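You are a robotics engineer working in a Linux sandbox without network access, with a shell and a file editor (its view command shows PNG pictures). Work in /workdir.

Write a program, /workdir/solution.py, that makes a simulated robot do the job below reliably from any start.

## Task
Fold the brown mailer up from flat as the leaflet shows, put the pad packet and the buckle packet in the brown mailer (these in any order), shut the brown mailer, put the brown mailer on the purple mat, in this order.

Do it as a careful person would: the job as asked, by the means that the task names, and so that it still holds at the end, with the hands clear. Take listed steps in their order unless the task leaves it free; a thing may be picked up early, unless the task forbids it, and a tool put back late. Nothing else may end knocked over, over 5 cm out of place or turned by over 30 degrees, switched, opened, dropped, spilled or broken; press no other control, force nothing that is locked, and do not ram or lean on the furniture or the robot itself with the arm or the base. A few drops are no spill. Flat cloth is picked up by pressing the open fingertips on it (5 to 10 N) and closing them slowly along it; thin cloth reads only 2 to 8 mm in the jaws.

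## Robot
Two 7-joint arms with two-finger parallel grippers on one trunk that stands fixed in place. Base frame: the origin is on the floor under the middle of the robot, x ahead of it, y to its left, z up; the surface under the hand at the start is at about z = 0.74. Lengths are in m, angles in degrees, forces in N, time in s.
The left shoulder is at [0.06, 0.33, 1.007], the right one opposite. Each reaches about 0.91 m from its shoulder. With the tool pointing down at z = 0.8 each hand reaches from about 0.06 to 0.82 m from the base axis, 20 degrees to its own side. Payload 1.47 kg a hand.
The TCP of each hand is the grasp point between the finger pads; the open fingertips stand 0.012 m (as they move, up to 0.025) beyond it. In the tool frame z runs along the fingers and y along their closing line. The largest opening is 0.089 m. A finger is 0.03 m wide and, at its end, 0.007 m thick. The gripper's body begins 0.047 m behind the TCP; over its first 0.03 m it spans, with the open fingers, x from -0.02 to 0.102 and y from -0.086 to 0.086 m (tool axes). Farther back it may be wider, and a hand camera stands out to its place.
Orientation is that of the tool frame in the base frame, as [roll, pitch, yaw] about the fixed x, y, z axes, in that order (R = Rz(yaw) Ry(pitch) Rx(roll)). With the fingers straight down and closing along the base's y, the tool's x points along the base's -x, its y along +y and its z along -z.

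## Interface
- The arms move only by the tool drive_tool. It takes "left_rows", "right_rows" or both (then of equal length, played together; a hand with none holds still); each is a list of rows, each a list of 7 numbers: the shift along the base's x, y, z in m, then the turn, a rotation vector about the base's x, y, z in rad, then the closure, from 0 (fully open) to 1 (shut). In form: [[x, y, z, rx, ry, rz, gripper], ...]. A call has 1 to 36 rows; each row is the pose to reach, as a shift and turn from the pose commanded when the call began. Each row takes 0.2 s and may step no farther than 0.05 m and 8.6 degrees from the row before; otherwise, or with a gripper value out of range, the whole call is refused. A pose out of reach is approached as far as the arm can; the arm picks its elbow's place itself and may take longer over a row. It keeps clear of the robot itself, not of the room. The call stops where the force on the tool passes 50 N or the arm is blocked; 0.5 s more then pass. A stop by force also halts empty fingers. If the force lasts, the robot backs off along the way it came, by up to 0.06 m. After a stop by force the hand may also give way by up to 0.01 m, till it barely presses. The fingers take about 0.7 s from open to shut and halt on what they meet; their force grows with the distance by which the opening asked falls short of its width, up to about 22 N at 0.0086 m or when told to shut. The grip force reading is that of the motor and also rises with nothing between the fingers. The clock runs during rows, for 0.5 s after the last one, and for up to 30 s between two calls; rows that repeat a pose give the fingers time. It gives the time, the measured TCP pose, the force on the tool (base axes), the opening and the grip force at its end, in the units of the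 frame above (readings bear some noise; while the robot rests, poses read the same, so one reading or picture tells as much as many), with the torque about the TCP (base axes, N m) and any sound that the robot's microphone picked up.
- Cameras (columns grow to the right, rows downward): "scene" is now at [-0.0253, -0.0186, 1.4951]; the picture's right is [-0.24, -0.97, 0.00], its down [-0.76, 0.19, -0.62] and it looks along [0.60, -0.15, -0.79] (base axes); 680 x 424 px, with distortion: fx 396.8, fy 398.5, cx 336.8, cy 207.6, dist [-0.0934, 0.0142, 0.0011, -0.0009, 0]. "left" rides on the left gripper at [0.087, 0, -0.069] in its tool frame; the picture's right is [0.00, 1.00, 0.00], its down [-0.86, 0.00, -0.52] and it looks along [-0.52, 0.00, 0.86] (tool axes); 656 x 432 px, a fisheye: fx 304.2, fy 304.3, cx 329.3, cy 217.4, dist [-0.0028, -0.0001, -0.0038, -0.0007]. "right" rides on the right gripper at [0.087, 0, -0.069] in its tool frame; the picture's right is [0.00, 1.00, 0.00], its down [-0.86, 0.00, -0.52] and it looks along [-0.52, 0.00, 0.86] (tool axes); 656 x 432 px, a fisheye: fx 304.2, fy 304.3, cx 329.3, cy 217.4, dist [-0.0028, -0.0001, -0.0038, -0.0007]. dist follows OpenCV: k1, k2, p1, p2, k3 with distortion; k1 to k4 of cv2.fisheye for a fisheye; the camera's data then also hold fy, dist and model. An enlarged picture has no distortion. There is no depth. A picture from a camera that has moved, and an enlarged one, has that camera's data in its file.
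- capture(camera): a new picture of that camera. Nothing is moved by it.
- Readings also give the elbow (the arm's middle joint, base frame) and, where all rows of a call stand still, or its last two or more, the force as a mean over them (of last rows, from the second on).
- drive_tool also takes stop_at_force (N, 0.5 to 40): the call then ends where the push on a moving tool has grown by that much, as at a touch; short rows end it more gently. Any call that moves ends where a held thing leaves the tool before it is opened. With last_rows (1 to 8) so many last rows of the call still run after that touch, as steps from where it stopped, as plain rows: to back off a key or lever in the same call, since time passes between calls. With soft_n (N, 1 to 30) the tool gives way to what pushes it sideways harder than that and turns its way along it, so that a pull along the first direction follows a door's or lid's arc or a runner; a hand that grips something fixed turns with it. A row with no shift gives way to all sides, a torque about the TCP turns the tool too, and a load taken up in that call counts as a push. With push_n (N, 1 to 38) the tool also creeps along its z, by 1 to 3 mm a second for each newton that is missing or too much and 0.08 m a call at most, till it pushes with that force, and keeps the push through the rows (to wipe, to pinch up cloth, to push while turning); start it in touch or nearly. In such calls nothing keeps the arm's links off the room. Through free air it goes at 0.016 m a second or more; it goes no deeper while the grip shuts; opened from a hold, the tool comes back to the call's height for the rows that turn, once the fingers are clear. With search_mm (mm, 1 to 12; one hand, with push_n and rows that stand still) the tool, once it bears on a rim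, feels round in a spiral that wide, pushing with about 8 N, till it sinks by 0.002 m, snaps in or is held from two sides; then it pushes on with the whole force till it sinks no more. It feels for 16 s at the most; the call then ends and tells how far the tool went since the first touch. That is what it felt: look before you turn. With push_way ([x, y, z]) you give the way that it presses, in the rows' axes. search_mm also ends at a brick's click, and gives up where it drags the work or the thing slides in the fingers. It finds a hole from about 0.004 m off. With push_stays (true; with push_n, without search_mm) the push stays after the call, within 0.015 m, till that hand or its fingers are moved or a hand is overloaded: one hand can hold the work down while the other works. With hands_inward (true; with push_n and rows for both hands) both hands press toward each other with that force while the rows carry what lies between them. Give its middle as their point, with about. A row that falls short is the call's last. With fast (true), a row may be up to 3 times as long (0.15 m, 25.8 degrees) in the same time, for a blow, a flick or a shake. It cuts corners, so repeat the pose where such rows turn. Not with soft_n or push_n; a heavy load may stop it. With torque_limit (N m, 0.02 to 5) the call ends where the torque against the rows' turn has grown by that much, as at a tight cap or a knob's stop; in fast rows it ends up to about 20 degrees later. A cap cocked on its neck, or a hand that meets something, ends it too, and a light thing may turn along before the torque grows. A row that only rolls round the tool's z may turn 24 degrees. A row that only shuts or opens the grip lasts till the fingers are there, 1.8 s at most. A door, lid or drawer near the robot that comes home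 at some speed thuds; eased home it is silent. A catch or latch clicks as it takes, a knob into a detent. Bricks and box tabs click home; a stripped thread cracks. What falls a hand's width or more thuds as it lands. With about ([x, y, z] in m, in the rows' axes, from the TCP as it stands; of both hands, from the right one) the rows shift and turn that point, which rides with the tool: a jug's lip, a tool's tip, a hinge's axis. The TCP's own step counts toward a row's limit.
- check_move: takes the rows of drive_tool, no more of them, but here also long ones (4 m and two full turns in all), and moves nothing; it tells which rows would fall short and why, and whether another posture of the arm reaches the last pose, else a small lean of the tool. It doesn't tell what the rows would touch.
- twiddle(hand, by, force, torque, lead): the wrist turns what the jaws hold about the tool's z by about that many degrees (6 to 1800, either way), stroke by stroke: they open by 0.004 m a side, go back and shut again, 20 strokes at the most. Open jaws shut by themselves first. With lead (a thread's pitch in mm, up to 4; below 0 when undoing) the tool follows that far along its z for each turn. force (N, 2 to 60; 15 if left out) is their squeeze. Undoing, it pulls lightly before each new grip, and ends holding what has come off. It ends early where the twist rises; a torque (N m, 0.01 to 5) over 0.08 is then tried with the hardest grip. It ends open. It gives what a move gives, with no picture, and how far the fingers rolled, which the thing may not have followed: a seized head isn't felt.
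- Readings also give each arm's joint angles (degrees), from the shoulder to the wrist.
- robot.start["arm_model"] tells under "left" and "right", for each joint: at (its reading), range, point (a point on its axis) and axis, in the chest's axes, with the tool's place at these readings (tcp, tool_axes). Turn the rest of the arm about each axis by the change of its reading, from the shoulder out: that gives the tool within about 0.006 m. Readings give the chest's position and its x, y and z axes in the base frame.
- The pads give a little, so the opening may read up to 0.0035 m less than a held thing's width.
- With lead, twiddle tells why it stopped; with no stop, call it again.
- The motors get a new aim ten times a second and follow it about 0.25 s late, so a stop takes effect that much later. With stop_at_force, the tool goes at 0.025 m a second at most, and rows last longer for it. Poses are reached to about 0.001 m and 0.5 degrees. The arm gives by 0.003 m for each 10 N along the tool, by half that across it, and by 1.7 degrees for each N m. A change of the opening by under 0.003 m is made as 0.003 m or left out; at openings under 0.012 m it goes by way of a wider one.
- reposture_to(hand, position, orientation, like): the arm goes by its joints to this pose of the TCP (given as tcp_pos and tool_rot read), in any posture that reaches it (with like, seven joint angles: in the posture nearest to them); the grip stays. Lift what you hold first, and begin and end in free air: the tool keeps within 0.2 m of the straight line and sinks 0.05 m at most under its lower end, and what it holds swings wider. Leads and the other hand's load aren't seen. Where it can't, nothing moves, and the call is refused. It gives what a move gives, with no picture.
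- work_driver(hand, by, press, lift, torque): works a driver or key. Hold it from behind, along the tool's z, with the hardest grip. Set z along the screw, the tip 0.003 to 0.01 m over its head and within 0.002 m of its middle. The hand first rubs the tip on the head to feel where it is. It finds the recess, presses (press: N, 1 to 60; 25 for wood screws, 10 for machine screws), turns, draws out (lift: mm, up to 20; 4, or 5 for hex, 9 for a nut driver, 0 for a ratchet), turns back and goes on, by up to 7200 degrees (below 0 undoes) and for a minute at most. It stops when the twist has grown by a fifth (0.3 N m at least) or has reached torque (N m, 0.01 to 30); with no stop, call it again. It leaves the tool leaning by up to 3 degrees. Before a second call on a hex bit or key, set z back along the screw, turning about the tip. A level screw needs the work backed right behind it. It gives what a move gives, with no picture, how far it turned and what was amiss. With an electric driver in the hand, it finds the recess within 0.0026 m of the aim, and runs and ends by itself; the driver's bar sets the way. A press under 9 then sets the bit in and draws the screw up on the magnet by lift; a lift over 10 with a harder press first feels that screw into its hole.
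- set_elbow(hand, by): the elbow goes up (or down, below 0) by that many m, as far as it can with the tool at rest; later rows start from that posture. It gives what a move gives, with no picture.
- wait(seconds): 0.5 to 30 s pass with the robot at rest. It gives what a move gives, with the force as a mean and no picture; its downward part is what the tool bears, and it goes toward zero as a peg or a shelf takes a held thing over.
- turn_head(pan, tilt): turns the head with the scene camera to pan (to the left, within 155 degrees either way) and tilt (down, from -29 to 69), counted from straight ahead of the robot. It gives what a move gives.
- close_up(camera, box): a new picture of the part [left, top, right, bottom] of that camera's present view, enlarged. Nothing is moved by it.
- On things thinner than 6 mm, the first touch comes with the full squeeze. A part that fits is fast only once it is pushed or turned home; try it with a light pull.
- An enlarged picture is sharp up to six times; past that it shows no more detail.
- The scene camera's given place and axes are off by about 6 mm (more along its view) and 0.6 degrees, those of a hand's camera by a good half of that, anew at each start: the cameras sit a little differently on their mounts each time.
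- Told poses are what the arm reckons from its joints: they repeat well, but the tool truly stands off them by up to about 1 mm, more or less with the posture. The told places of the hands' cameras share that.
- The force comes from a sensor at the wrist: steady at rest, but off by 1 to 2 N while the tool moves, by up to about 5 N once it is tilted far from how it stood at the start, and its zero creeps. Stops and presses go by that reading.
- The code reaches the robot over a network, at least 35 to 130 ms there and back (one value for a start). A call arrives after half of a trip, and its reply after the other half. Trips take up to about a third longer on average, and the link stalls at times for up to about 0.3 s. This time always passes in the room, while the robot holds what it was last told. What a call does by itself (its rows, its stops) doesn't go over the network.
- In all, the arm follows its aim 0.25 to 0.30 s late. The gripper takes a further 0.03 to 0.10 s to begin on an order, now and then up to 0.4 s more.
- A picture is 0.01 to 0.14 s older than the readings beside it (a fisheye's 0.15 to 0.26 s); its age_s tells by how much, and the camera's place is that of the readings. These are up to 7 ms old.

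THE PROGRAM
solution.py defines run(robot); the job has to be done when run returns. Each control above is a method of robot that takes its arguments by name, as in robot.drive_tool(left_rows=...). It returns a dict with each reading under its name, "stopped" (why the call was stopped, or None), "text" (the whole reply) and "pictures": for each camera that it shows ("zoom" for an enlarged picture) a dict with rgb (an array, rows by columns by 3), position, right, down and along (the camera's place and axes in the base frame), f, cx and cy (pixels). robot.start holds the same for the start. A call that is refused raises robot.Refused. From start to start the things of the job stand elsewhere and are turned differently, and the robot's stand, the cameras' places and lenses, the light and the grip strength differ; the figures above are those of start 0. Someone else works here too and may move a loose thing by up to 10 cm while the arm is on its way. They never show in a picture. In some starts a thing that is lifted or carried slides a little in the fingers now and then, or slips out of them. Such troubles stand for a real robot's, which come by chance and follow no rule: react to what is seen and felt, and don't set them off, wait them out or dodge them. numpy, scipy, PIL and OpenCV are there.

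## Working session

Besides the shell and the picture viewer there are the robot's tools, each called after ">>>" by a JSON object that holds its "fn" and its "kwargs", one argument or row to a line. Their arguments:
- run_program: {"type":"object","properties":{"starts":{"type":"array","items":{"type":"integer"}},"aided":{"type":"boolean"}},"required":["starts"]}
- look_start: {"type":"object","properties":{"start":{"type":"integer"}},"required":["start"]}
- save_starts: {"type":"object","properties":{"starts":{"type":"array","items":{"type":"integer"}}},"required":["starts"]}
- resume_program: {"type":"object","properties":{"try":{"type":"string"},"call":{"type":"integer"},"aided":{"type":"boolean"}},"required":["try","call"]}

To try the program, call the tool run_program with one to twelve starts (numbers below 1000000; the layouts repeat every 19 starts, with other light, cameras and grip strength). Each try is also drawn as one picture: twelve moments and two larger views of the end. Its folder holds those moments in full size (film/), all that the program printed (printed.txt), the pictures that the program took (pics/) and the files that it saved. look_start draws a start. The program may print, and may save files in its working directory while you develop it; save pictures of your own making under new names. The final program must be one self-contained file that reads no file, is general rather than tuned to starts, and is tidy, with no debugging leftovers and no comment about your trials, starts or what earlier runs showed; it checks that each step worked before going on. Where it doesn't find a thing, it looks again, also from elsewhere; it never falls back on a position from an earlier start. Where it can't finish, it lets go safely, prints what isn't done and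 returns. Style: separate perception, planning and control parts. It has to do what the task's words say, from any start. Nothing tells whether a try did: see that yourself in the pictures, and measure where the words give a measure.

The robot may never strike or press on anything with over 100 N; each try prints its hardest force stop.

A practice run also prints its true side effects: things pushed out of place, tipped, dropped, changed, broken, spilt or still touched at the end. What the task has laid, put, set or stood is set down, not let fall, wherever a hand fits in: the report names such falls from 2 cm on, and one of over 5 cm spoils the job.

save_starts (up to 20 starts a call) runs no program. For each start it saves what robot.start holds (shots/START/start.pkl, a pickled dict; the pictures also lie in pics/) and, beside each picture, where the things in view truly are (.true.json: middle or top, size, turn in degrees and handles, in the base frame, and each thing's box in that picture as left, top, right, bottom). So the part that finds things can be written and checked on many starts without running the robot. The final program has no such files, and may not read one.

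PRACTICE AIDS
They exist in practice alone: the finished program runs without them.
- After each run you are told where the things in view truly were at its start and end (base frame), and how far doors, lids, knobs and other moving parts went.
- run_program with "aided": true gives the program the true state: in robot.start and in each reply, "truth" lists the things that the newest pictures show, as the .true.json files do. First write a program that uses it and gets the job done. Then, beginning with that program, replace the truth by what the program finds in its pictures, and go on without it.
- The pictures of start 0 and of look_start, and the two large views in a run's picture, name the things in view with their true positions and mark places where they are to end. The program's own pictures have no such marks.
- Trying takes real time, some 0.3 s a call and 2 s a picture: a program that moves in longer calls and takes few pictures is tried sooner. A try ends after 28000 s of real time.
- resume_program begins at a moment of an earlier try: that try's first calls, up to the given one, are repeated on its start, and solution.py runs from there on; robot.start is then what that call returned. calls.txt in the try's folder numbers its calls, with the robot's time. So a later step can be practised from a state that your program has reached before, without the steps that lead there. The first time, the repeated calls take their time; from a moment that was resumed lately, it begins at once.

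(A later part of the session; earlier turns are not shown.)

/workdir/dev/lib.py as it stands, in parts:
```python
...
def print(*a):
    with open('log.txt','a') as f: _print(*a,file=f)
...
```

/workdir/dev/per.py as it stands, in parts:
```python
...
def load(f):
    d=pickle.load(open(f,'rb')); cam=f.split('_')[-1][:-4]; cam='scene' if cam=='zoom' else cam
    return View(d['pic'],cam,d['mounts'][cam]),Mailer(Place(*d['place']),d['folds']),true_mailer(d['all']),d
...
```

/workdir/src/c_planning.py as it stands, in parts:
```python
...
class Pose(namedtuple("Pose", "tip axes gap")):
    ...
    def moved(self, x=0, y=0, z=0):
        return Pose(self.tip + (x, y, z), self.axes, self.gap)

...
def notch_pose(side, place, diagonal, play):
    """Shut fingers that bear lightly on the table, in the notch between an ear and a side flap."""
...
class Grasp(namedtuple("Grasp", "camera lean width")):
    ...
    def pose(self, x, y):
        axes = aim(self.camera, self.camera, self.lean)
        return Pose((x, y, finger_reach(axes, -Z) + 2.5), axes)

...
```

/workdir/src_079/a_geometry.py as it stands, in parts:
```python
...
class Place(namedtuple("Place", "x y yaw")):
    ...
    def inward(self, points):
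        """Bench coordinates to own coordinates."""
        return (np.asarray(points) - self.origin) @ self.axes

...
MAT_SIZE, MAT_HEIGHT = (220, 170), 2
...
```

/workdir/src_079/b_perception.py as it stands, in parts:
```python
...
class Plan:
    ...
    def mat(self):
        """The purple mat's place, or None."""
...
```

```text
truly, at the start (base frame, m): brown mailer middle [0.537, 0.06, 0.741], turned -57.0 degrees; pad packet middle [0.519, 0.338, 0.748], turned -155.0 degrees; brown mailer inside top [0.541, 0.062, 0.743], turned -57.0 degrees; buckle packet middle [0.717, 0.36, 0.748], turned 37.0 degrees; purple mat top [0.62, -0.3, 0.742], turned -90.0 degrees; brown mailer right front ear middle [0.531, -0.073, 0.741], turned to -0.0 degrees (shut 90.0, open 0.0); brown mailer front wall middle [0.471, 0.016, 0.741], turned to 0.0 degrees (shut 90.0, open 0.0); brown mailer right outer wall middle [0.602, -0.038, 0.741], turned to -0.0 degrees (shut 90.0, open 0.0); brown mailer right wall top middle [0.619, -0.064, 0.741], turned to -0.0 degrees (shut 90.0, open 0.0); brown mailer right inner wall middle [0.637, -0.09, 0.741], turned to -0.0 degrees (shut 90.0, open 0.0); brown mailer left inner wall middle [0.438, 0.21, 0.741], turned to -0.0 degrees (shut 90.0, open 0.0); brown mailer left wall top middle [0.455, 0.184, 0.741], turned to -0.0 degrees (shut 90.0, open 0.0); brown mailer left outer wall middle [0.473, 0.157, 0.741], turned to -0.0 degrees (shut 90.0, open 0.0); brown mailer left back ear middle [0.544, 0.193, 0.741], turned to 0.0 degrees (shut 90.0, open 0.0); brown mailer left front ear middle [0.413, 0.106, 0.741], turned to -0.0 degrees (shut 90.0, open 0.0); brown mailer right back ear middle [0.662, 0.013, 0.741], turned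 to 0.0 degrees (shut 90.0, open 0.0)
truly, at the end (base frame, m): brown mailer middle [0.469, 0.047, 0.742], turned -88.0 degrees; pad packet middle [0.516, 0.361, 0.748], turned -155.0 degrees; brown mailer inside top [0.473, 0.048, 0.743], turned -88.0 degrees; buckle packet middle [0.717, 0.36, 0.748], turned 37.0 degrees; purple mat top [0.62, -0.3, 0.742], turned -90.0 degrees; brown mailer right inner wall middle [0.477, -0.132, 0.742], turned to -0.0 degrees (shut 90.0, open 0.0); brown mailer left inner wall middle [0.462, 0.227, 0.742], turned to -0.0 degrees (shut 90.0, open 0.0); brown mailer right front ear middle [0.413, -0.061, 0.768], turned to -21.4 degrees (shut 90.0, open 0.0); brown mailer right wall top middle [0.476, -0.101, 0.742], turned to -0.0 degrees (shut 90.0, open 0.0); brown mailer left front ear middle [0.404, 0.151, 0.768], turned to -21.4 degrees (shut 90.0, open 0.0); brown mailer left wall top middle [0.463, 0.196, 0.742], turned to 0.0 degrees (shut 90.0, open 0.0); brown mailer right outer wall middle [0.474, -0.069, 0.742], turned to 0.1 degrees (shut 90.0, open 0.0); brown mailer left outer wall middle [0.464, 0.164, 0.742], turned to 0.0 degrees (shut 90.0, open 0.0); brown mailer left back ear middle [0.543, 0.158, 0.742], turned to 0.0 degrees (shut 90.0, open 0.0); brown mailer right back ear middle [0.552, -0.056, 0.742], turned to 0.1 degrees (shut 90.0, open 0.0); brown mailer front wall middle [0.417, 0.045, 0.77], turned to 87.3 degrees (shut 90.0, open 0.0)
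truly, parts that move: brown mailer right front ear turns from 90 (shut) to 0 (open) degrees: -0 at the start, -44.5 to 0.1 on the way, -21.4 at the end; brown mailer front wall turns from 90 (shut) to 0 (open) degrees: 0 at the start, -0.4 to 150.9 on the way, 87.3 at the end; brown mailer right outer wall turns from 90 (shut) to 0 (open) degrees: -0 at the start, -0 to 0.1 on the way, 0.1 at the end; brown mailer right wall top turns from 90 (shut) to 0 (open) degrees: -0 at the start, -0 to -0 on the way, -0 at the end; brown mailer right inner wall turns from 90 (shut) to 0 (open) degrees: -0 at the start, -0 to -0 on the way, -0 at the end; brown mailer left inner wall turns from 90 (shut) to 0 (open) degrees: -0 at the start, -0 to -0 on the way, -0 at the end; brown mailer left wall top turns from 90 (shut) to 0 (open) degrees: -0 at the start, -0 to -0 on the way, 0 at the end; brown mailer left outer wall turns from 90 (shut) to 0 (open) degrees: -0 at the start, -0 to -0 on the way, 0 at the end

start 171: the program ran to its end; ended at 311 s after 129 calls; force stops 0; side effects: none; picture: runs/086_start171/film.png
truly, at the start (base frame, m): brown mailer middle [0.697, -0.086, 0.741], turned 92.0 degrees; pad packet middle [0.518, 0.122, 0.748], turned -80.0 degrees; brown mailer inside top [0.693, -0.086, 0.743], turned 92.0 degrees; buckle packet middle [0.478, 0.209, 0.748], turned -5.0 degrees; purple mat top [0.62, -0.45, 0.742], turned -90.0 degrees; brown mailer tuck flap middle [0.464, -0.094, 0.741], turned to -0.0 degrees (shut 90.0, open 0.0); brown mailer left lid wing middle [0.542, -0.189, 0.741], turned to 0.0 degrees (shut 90.0, open 0.0); brown mailer right lid wing middle [0.535, 0.006, 0.741], turned to 0.0 degrees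 (shut 90.0, open 0.0); brown mailer lid middle [0.539, -0.091, 0.741], turned to -0.0 degrees (shut 90.0, open 0.0); brown mailer right back ear middle [0.615, 0.019, 0.741], turned to 0.0 degrees (shut 90.0, open 0.0); brown mailer right inner wall middle [0.691, 0.094, 0.741], turned to -0.0 degrees (shut 90.0, open 0.0); brown mailer right wall top middle [0.692, 0.063, 0.741], turned to -0.0 degrees (shut 90.0, open 0.0); brown mailer left back ear middle [0.623, -0.196, 0.741], turned to 0.0 degrees (shut 90.0, open 0.0); brown mailer back wall middle [0.617, -0.089, 0.741], turned to -0.0 degrees (shut 90.0, open 0.0); brown mailer right outer wall middle [0.693, 0.031, 0.741], turned to -0.0 degrees (shut 90.0, open 0.0); brown mailer left outer wall middle [0.701, -0.203, 0.741], turned to -0.0 degrees (shut 90.0, open 0.0)
truly, at the end (base frame, m): brown mailer middle [0.468, 0.0, 0.742], turned -91.0 degrees; pad packet middle [0.593, 0.288, 0.748], turned -79.0 degrees; brown mailer inside top [0.472, 0.0, 0.743], turned -91.0 degrees; buckle packet middle [0.472, 0.287, 0.748], turned -6.0 degrees; purple mat top [0.62, -0.45, 0.742], turned -90.0 degrees; brown mailer right inner wall middle [0.466, -0.179, 0.742], turned to -0.0 degrees (shut 90.0, open 0.0); brown mailer left inner wall middle [0.47, 0.18, 0.742], turned to -0.0 degrees (shut 90.0, open 0.0); brown mailer right front ear middle [0.403, -0.103, 0.769], turned to -30.6 degrees (shut 90.0, open 0.0); brown mailer right wall top middle [0.466, -0.148, 0.742], turned to 0.2 degrees (shut 90.0, open 0.0); brown mailer left front ear middle [0.406, 0.105, 0.769], turned to -30.6 degrees (shut 90.0, open 0.0); brown mailer left wall top middle [0.47, 0.149, 0.742], turned to 0.4 degrees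 (shut 90.0, open 0.0); brown mailer right outer wall middle [0.467, -0.117, 0.742], turned to 0.2 degrees (shut 90.0, open 0.0); brown mailer left outer wall middle [0.469, 0.117, 0.742], turned to 0.0 degrees (shut 90.0, open 0.0); brown mailer right back ear middle [0.545, -0.108, 0.742], turned to 0.1 degrees (shut 90.0, open 0.0); brown mailer left back ear middle [0.548, 0.107, 0.742], turned to 0.1 degrees (shut 90.0, open 0.0); brown mailer front wall middle [0.416, 0.001, 0.77], turned to 89.4 degrees (shut 90.0, open 0.0)
truly, parts that move: brown mailer tuck flap turns from 90 (shut) to 0 (open) degrees: -0 at the start, -0 to -0 on the way, -0 at the end; brown mailer left lid wing turns from 90 (shut) to 0 (open) degrees: 0 at the start, 0 to 0 on the way, 0 at the end; brown mailer right lid wing turns from 90 (shut) to 0 (open) degrees: 0 at the start, 0 to 0 on the way, 0 at the end; brown mailer lid turns from 90 (shut) to 0 (open) degrees: -0 at the start, -0 to -0 on the way, -0 at the end; brown mailer right back ear turns from 90 (shut) to 0 (open) degrees: 0 at the start, 0 to 0.1 on the way, 0.1 at the end; brown mailer right inner wall turns from 90 (shut) to 0 (open) degrees: -0 at the start, -0 to -0 on the way, -0 at the end; brown mailer right wall top turns from 90 (shut) to 0 (open) degrees: -0 at the start, -0 to 0.3 on the way, 0.2 at the end; brown mailer left back ear turns from 90 (shut) to 0 (open) degrees: 0 at the start, 0 to 0.1 on the way, 0.1 at the end
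```

```bash
cd /workdir; for d in runs/086*; do echo == $d; grep -h "HITCH" $d/log.txt | cut -c1-100; grep "^OV" $d/log.txt | awk '{printf "%s|%s|fr%s|y%s  ", $3,$7,$11,$13} END{print ""}'; done
```

```text
== runs/086_start103
  #52 HITCH stopped in row 22 (right hand): the force on the tool passed its limit at 50 N (the read
  #99 HITCH stopped in row 5 (left hand): the force on the tool passed its limit at 50 N (the readin
u-8.7|0.3/0.1|fr0.0|y390.4  u-1.0|-8.8/17.1|fr-0.0|y390.8  u-7.3|-0.2/-0.5|fr0.3|y392.4  u-0.7|-8.4/17.9|fr0.2|y392.6  u-0.5|-8.1/12.2|fr0.5|y393.8  u-0.1|-7.9/12.7|fr1.0|y394.6  u-0.2|2.3/11.3|fr6.8|y394.8  u-0.4|4.3/12.0|fr13.8|y395.2  u-0.5|4.5/13.4|fr21.2|y395.6  u-1.0|4.6/14.9|fr29.8|y395.6  u4.6|-0.1/-0.3|fr11.7|y395.6  
== runs/086_start122
  #52 HITCH stopped in row 22 (right hand): the force on the tool passed its limit at 50 N (the read
u-8.1|0.1/0.5|fr0.0|y390.2  u-0.8|-7.2/16.1|fr-0.0|y390.2  u0.4|-6.9/12.5|fr1.0|y391.4  u2.5|-6.2/10.7|fr3.1|y392.4  u2.4|2.7/9.7|fr9.5|y392.4  u2.3|4.6/11.2|fr16.5|y392.8  u2.1|4.5/13.2|fr24.4|y392.8  u2.0|4.4/15.3|fr32.8|y393.2  u5.9|0.1/-0.2|fr13.1|y393.2  
== runs/086_start141
  #53 HITCH stopped in row 12 (right hand): the force on the tool passed its limit at 50 N (the read
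u-7.8|-0.3/0.2|fr0.0|y387.4  u-0.4|-11.0/15.9|fr0.0|y387.4  u0.5|-11.3/13.6|fr0.8|y388.0  u0.5|-10.9/13.3|fr1.0|y388.8  u0.2|2.5/11.3|fr6.4|y388.8  u0.1|4.2/11.9|fr13.4|y389.4  u-0.6|4.5/14.8|fr20.0|y389.6  u-1.0|4.5/15.7|fr27.7|y389.6  u3.9|0.1/-0.1|fr10.7|y389.6  
== runs/086_start154
u-8.1|-0.1/-0.5|fr0.0|y469.4  u1.3|-3.1/14.2|fr-0.4|y469.4  u2.3|-0.6/12.6|fr-0.1|y469.6  u4.7|0.2/12.5|fr1.9|y470.0  u4.6|3.0/11.6|fr10.1|y470.2  u4.2|4.9/12.1|fr17.6|y470.2  u4.1|5.2/13.1|fr25.8|y470.4  u3.7|4.8/14.4|fr34.5|y470.4  u7.2|0.2/0.2|fr14.4|y470.4  
== runs/086_start157
u-8.1|0.2/0.1|fr0.0|y462.6  u-0.4|-9.9/13.4|fr-0.0|y462.6  u-0.1|-10.9/14.4|fr0.5|y463.2  u0.3|-9.8/12.7|fr1.0|y463.6  u0.3|2.3/12.1|fr6.2|y463.6  u0.4|4.0/13.1|fr13.1|y463.8  u0.5|3.9/13.3|fr21.7|y464.4  u0.4|4.3/15.0|fr29.3|y464.4  u3.7|-0.2/-0.3|fr11.7|y464.4  
== runs/086_start158
u-8.0|-0.1/0.3|fr0.0|y433.4  u1.4|-5.6/14.6|fr-0.1|y433.4  u3.2|-0.5/12.5|fr-0.0|y434.4  u5.0|0.4/12.6|fr2.3|y434.6  u4.7|2.7/11.9|fr11.1|y434.6  u4.3|4.6/12.0|fr18.3|y434.6  u4.3|4.5/13.2|fr26.7|y435.2  u3.7|4.0/15.0|fr34.9|y435.4  u7.8|-0.1/-0.2|fr15.0|y435.4  
== runs/086_start161
u-8.1|0.1/0.1|fr0.0|y388.8  u-0.4|-8.3/16.7|fr-0.0|y388.8  u0.3|-8.4/11.4|fr0.9|y390.8  u1.9|-7.2/12.6|fr2.6|y391.4  u1.8|2.5/11.1|fr9.0|y391.6  u1.6|4.4/11.6|fr16.1|y391.6  u1.7|4.4/13.1|fr23.9|y392.2  u2.1|4.1/14.9|fr32.4|y392.2  u6.6|-0.2/-0.0|fr13.0|y392.2  
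== runs/086_start167
u-8.4|-0.2/0.6|fr0.0|y443.2  u-0.9|-8.9/15.1|fr-0.0|y443.2  u-0.5|-9.4/13.0|fr0.5|y444.2  u-0.1|-11.0/12.9|fr1.0|y444.6  u-0.1|2.5/11.2|fr6.3|y444.6  u-0.2|3.8/12.5|fr12.6|y445.4  u-0.2|4.8/14.2|fr19.8|y445.8  u-0.4|4.4/16.2|fr27.8|y445.8  u3.2|-0.3/-0.3|fr10.8|y445.8  
== runs/086_start169
  #40 HITCH stopped in row 27 (left hand): the force on the tool passed its limit at 50 N (the readi
u-8.4|-0.1/-0.2|fr0.0|y427.8  u-0.6|-10.2/14.5|fr-0.0|y427.8  u-0.2|-8.6/12.2|fr0.4|y428.8  u0.1|-8.7/11.9|fr1.0|y429.4  u0.2|1.7/11.2|fr5.8|y429.6  u-0.2|4.3/11.7|fr13.3|y429.8  u-0.3|4.2/13.0|fr19.7|y430.6  u-0.1|4.4/15.7|fr27.2|y431.2  u3.7|0.2/-0.6|fr10.7|y431.2  
== runs/086_start171
u-8.4|-0.5/0.2|fr0.0|y465.4  u1.0|-2.7/14.9|fr-1.4|y465.8  u3.1|-0.1/10.9|fr-0.1|y467.4  u5.1|0.5/11.4|fr2.4|y468.8  u4.6|3.2/9.6|fr10.9|y468.8  u4.5|5.3/12.2|fr17.6|y469.2  u3.7|5.0/11.9|fr25.4|y469.2  u3.0|5.0/13.8|fr33.8|y469.2  u5.6|0.2/0.0|fr13.7|y469.2  
```

```bash
cd /workdir && rm -rf src_086 && cp -r src src_086 && for x in 122:52 141:53 103:52 169:40; do s=${x%:*}; n=${x#*:}; echo == $s; grep -E "^#($((n-2))|$((n-1))|$n|$((n+1))) " runs/086_start$s/moves.txt | cut -c1-330; done; grep -h "HITCH stopped" runs/0{77,79,80,83,84,86}*/log.txt 2>/dev/null | wc -l; for d in runs/0{79,80,83,84,86}*; do for n in $(grep "HITCH stopped" $d/log.txt | grep "50 N" | sed 's/ *#\([0-9]*\).*/\1/'); do s=${d##*start}; echo "$(basename $d) L$((s%19)) $(grep "^#$n " $d/moves.txt | cut -d' ' -f1,2) $(grep "#$n HITCH" $d/log.txt | cut -d' ' -f7-10)"; done; done
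```

```text
== 122
#50 lay_out l -34.9,424.7,29.7 g0.0 F0.0,-0.3,0.2 J-21,33,62,126,-42,46,-41 r 344.0,442.5,29.0 g0.0 F-0.1,0.1,0.2 J-57,5,54,147,-8,31,-106 | 
#52 lay_out l -10.6,417.8,0.1 g0.0 F0.1,-0.4,0.2 J-13,38,56,123,-47,44,-36 r 320.0,449.4,-0.1 g0.0 F0.8,0.5,1.7 J-48,14,47,145,-22,27,-92 | 
#53 retreat<withdraw l -11.4,417.9,90.0 g24.9 F-0.1,-0.4,0.3 J-24,28,70,122,-33,53,-44 |  box 159.0,433.0,29.3
== 141
#51 lay_out l -35.6,425.4,29.1 g0.0 F0.0,0.2,-0.2 J-22,33,62,126,-43,46,-41 r 344.8,443.0,29.1 g0.0 F0.0,-0.2,0.0 J-59,5,56,147,-9,31,-106 | 
#53 lay_out l -35.3,425.7,1.9 g0.0 F-0.1,0.2,-0.4 J-18,36,57,126,-46,43,-39 r 345.5,442.5,2.2 g0.0 F0.0,0.2,-0.2 J-54,12,49,146,-21,27,-97 | 
#54 retreat<withdraw l -35.4,425.4,92.6 g24.8 F-0.2,0.0,-0.7 J-30,26,73,125,-32,52,-48 | 
== 103
#50 lay_out l -34.9,425.4,28.7 g0.0 F-0.1,0.3,0.1 J-21,33,62,126,-43,46,-41 r 345.3,444.9,28.8 g0.0 F0.3,0.3,-0.1 J-60,6,56,146,-10,31,-105 | 
#52 lay_out l -8.6,418.0,0.1 g0.0 F0.3,0.1,0.3 J-13,38,56,123,-47,44,-36 r 318.9,451.3,0.2 g0.0 F0.4,0.1,-0.2 J-50,15,48,144,-24,28,-90 | 
#53 retreat<withdraw l -8.8,418.7,90.2 g24.7 F0.0,0.3,0.3 J-23,28,70,122,-33,52,-44 |  box 159.3,431.2,29.9
== 169
#39 lay_out l -182.0,409.1,0.2 g0.0 F-0.3,1.5,3.1 J-29,12,49,147,-21,26,-72 r 141.2,454.9,-0.1 g0.0 F0.1,-2.2,4.0 J-34,30,58,133,-44,38,-54 |  box -23.0,425.4,-16.9
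#40 lay_out l -152.0,365.2,0.2 g0.0 F0.6,-0.1,0.8 J-27,7,55,152,-14,24,-70 r 149.6,498.7,0.1 g0.0 F0.1,0.6,0.2 J-31,35,54,125,-44,42,-57 |  box -2.2,420.4,-1.8
#41 retreat<withdraw l -152.8,366.0,89.4 g24.9 F0.0,-0.1,-0.4 J-23,-19,54,149,21,45,-96 |  box -5.0,426.1,-3.3
14
080_start160 L8 #53 lay_out row 21 (right hand):
080_start161 L9 #63 crack<fold_front row 5 (left hand):
080_start169 L17 #77 crack<fold_front row 3 (left hand):
083_start160 L8 #88 crack<fold_front row 4 (left hand):
084_start141 L8 #114 crack<fold_front row 5 (left hand):
084_start141 L8 #220 crack<fold_front row 5 (left hand):
084_start161 L9 #65 crack<fold_front row 4 (left hand):
084_start169 L17 #39 lay_out row 13 (left hand):
084_start169 L17 #52 lay_out row 25 (left hand):
086_start103 L8 #52 lay_out row 22 (right hand):
086_start103 L8 #99 crack<crack row 5 (left hand):
086_start122 L8 #52 lay_out row 22 (right hand):
086_start141 L8 #53 lay_out row 12 (right hand):
086_start169 L17 #40 lay_out row 27 (left hand):
```

```bash
cd /workdir && sed -n 200,268p src/c_planning.py
```

```text
def turning_point(goal, free_depth, table_front):
    """Where the blank has room to turn about its centre."""
    y = min(max(goal.y + BLANK_CENTRE[1], table_front + 170), free_depth - BLANK_RADIUS - 20)
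    return np.array([goal.x - 10, y, 0])


def notch_pose(side, place, diagonal, play):
    """Shut fingers that bear lightly on the table, in the notch between an ear and a side flap."""
    x_way = side * np.sign(cosd(place.yaw + diagonal * NOTCH_ANGLE))
    signs = np.array([x_way, x_way * diagonal, 0])
    corner = place.outward(signs * NOTCH)
    lean = np.interp(reach_to(side, corner), (630, 760), (0, 28))
    axes = aim(-90 - 70 * side, bearing(side, corner) + 180, lean)
    tip = corner + (finger_reach(axes, -Z) - 0.9) * Z
    for way in (place.axes * signs).T[:2]:
        tip += way * (finger_reach(axes, -way) + play)
    return Pose(tip, axes)


def drag_stroke(start, pivot, goal):
    """Paths for two fingers that cage the blank by opposite notches and slide it to the goal.

    A large turn is made about the pivot, and only as far as the arms get without crossing.
    """
    wanted = wrap(goal.yaw - start.yaw)

    def rate(diagonal):
        first = wrap(start.yaw + diagonal * NOTCH_ANGLE, 180)
        last = np.clip(first + wanted, -72, 72)
        return abs(first) > 72, abs(first + wanted - last), max(abs(first), abs(last))

    diagonal = min((1, -1), key=rate)
    left_over = rate(diagonal)[1]
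    centre = start.outward(BLANK_CENTRE)
    yaw = start.yaw + wanted - np.sign(wanted) * left_over
    stops = [(*centre, start.yaw)]
    if abs(wanted) > SMALL_TURN:
        stops += [(*pivot, start.yaw), (*pivot, yaw)]
    if not left_over:
        stops += [(*goal.outward(BLANK_CENTRE), yaw)]
    places = [start]
    for a, b in zip(stops, stops[1:]):
        count = 2 + int(np.abs(np.subtract(b, a) / (19, 19, 1, 4)).max())
        places += [Place(*(stop[:3] - turn(Z, stop[3]) @ BLANK_CENTRE)[:2], stop[3])
                   for stop in np.linspace(a, b, count)]
    paths = {}
    for side in HAND:
        come, leave = ([notch_pose(side, place, diagonal, 22).moved(z=z) for z in (30, 0)]
                       for place in (start, places[-1]))
        paths[side] = come + [notch_pose(side, p, diagonal, 2) for p in places] + leave[::-1]
    return paths


def drag_route(start, pivot, goal):
    """The points that the blank's centre passes."""
    stops = [start.outward(BLANK_CENTRE), goal.outward(BLANK_CENTRE)]
    if abs(wrap(goal.yaw - start.yaw)) > SMALL_TURN:
        stops.insert(1, pivot)
    return np.concatenate([np.linspace(a, b, 12) for a, b in zip(stops, stops[1:])])


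def clearance(points, route):
    """How far points are from all that the blank may sweep along a route."""
    return np.linalg.norm(points[..., None, :2] - route[:, :2], axis=-1).min(-1) - BLANK_RADIUS


# --- Folding the tray ---------------------------------------------------------------------------
```

```bash
cd /workdir && grep -n "MAT_SIZE" src/*.py; sed -n 1,158p src/a_geometry.py | grep -n "class Place" -A32; python3 - <<'EOF'
import json,glob
for f in sorted(glob.glob('shots/8/pics/*scene*.true.json'))[:1]:
    d=json.load(open(f)); d=d if isinstance(d,list) else d.get('things',d)
    print([t for t in d if 'mat' in t['name']])
EOF
```

```text
src/a_geometry.py:138:MAT_SIZE, MAT_HEIGHT = (220, 170), 2
src/b_perception.py:180:            if np.abs(np.subtract(size, MAT_SIZE)).max() < 20:
src/c_planning.py:194:    return Place(min(0, mat.x - MAT_SIZE[0] / 2 - 235), y, 0)
72:class Place(namedtuple("Place", "x y yaw")):
73-    """Where a thing stands on the bench, and the frame that goes with it."""
74-
75-    @property
76-    def origin(self):
77-        return np.array([self.x, self.y, 0])
78-
79-    @property
80-    def axes(self):
81-        return turn(Z, self.yaw)
82-
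83-    def outward(self, points):
84-        """Own coordinates to bench coordinates."""
85-        return np.asarray(points) @ self.axes.T + self.origin
86-
87-    def inward(self, points):
88-        """Bench coordinates to own coordinates."""
89-        return (np.asarray(points) - self.origin) @ self.axes
90-
91-    def near(self, other, distance, angle):
92-        return (np.linalg.norm(self.origin - other.origin) < distance
93-                and abs(wrap(self.yaw - other.yaw)) < angle)
94-
95-
96-BENCH, USUAL_PLACE = Place(0, 0, 0), Place(0, 460, 0)
97-
98-HALF_CARD = 1.5
99-Panel = namedtuple("Panel", "parent hinge outward outline")
100-
101-
102-def die_cut():
103-    """The panels of the flat blank. Each hangs on its parent by a crease through `hinge`.
104-
[{'name': 'purple mat', 'top': [0.47, -0.45, 0.742], 'size': [0.22, 0.17], 'yaw': -90.0}]
```

```bash
cd /workdir && ./ed <<'EOF'
sub('C','''def drag_stroke(start, pivot, goal):
''','''def over_mat(pose, mat):
    """A pose on the table, raised where the fingers would drag on the mat."""
    beyond = np.max(np.abs(mat.inward(pose.tip)[:2]) - np.divide(MAT_SIZE, 2))
    return pose.moved(z=np.interp(beyond, (22, 36), (MAT_HEIGHT + 0.5, 0)))


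def drag_stroke(start, pivot, goal, mat):
''')
sub('C','''        paths[side] = come + [notch_pose(side, p, diagonal, 2) for p in places] + leave[::-1]
''','''        slide = [notch_pose(side, place, diagonal, 2) for place in places]
        paths[side] = [over_mat(pose, mat) for pose in come + slide + leave[::-1]]
''')
sub('J','drag_stroke(start, self.pivot, self.work_place)','drag_stroke(start, self.pivot, self.work_place, self.mat)')
sub('J','.moved(0, -9, -1)','.moved(0, -12, -1)')
sub('C','bites=[(12, 14), (21, 14)], crack=40, push=13','bites=[(12, 12), (21, 14)], crack=40, push=13.5')
EOF
awk 'length>100{print FILENAME": "FNR}' src/*.py; ./mk "truth=False,tries=4,stop='fold the back wall up'"
```

```text
(no output)
```

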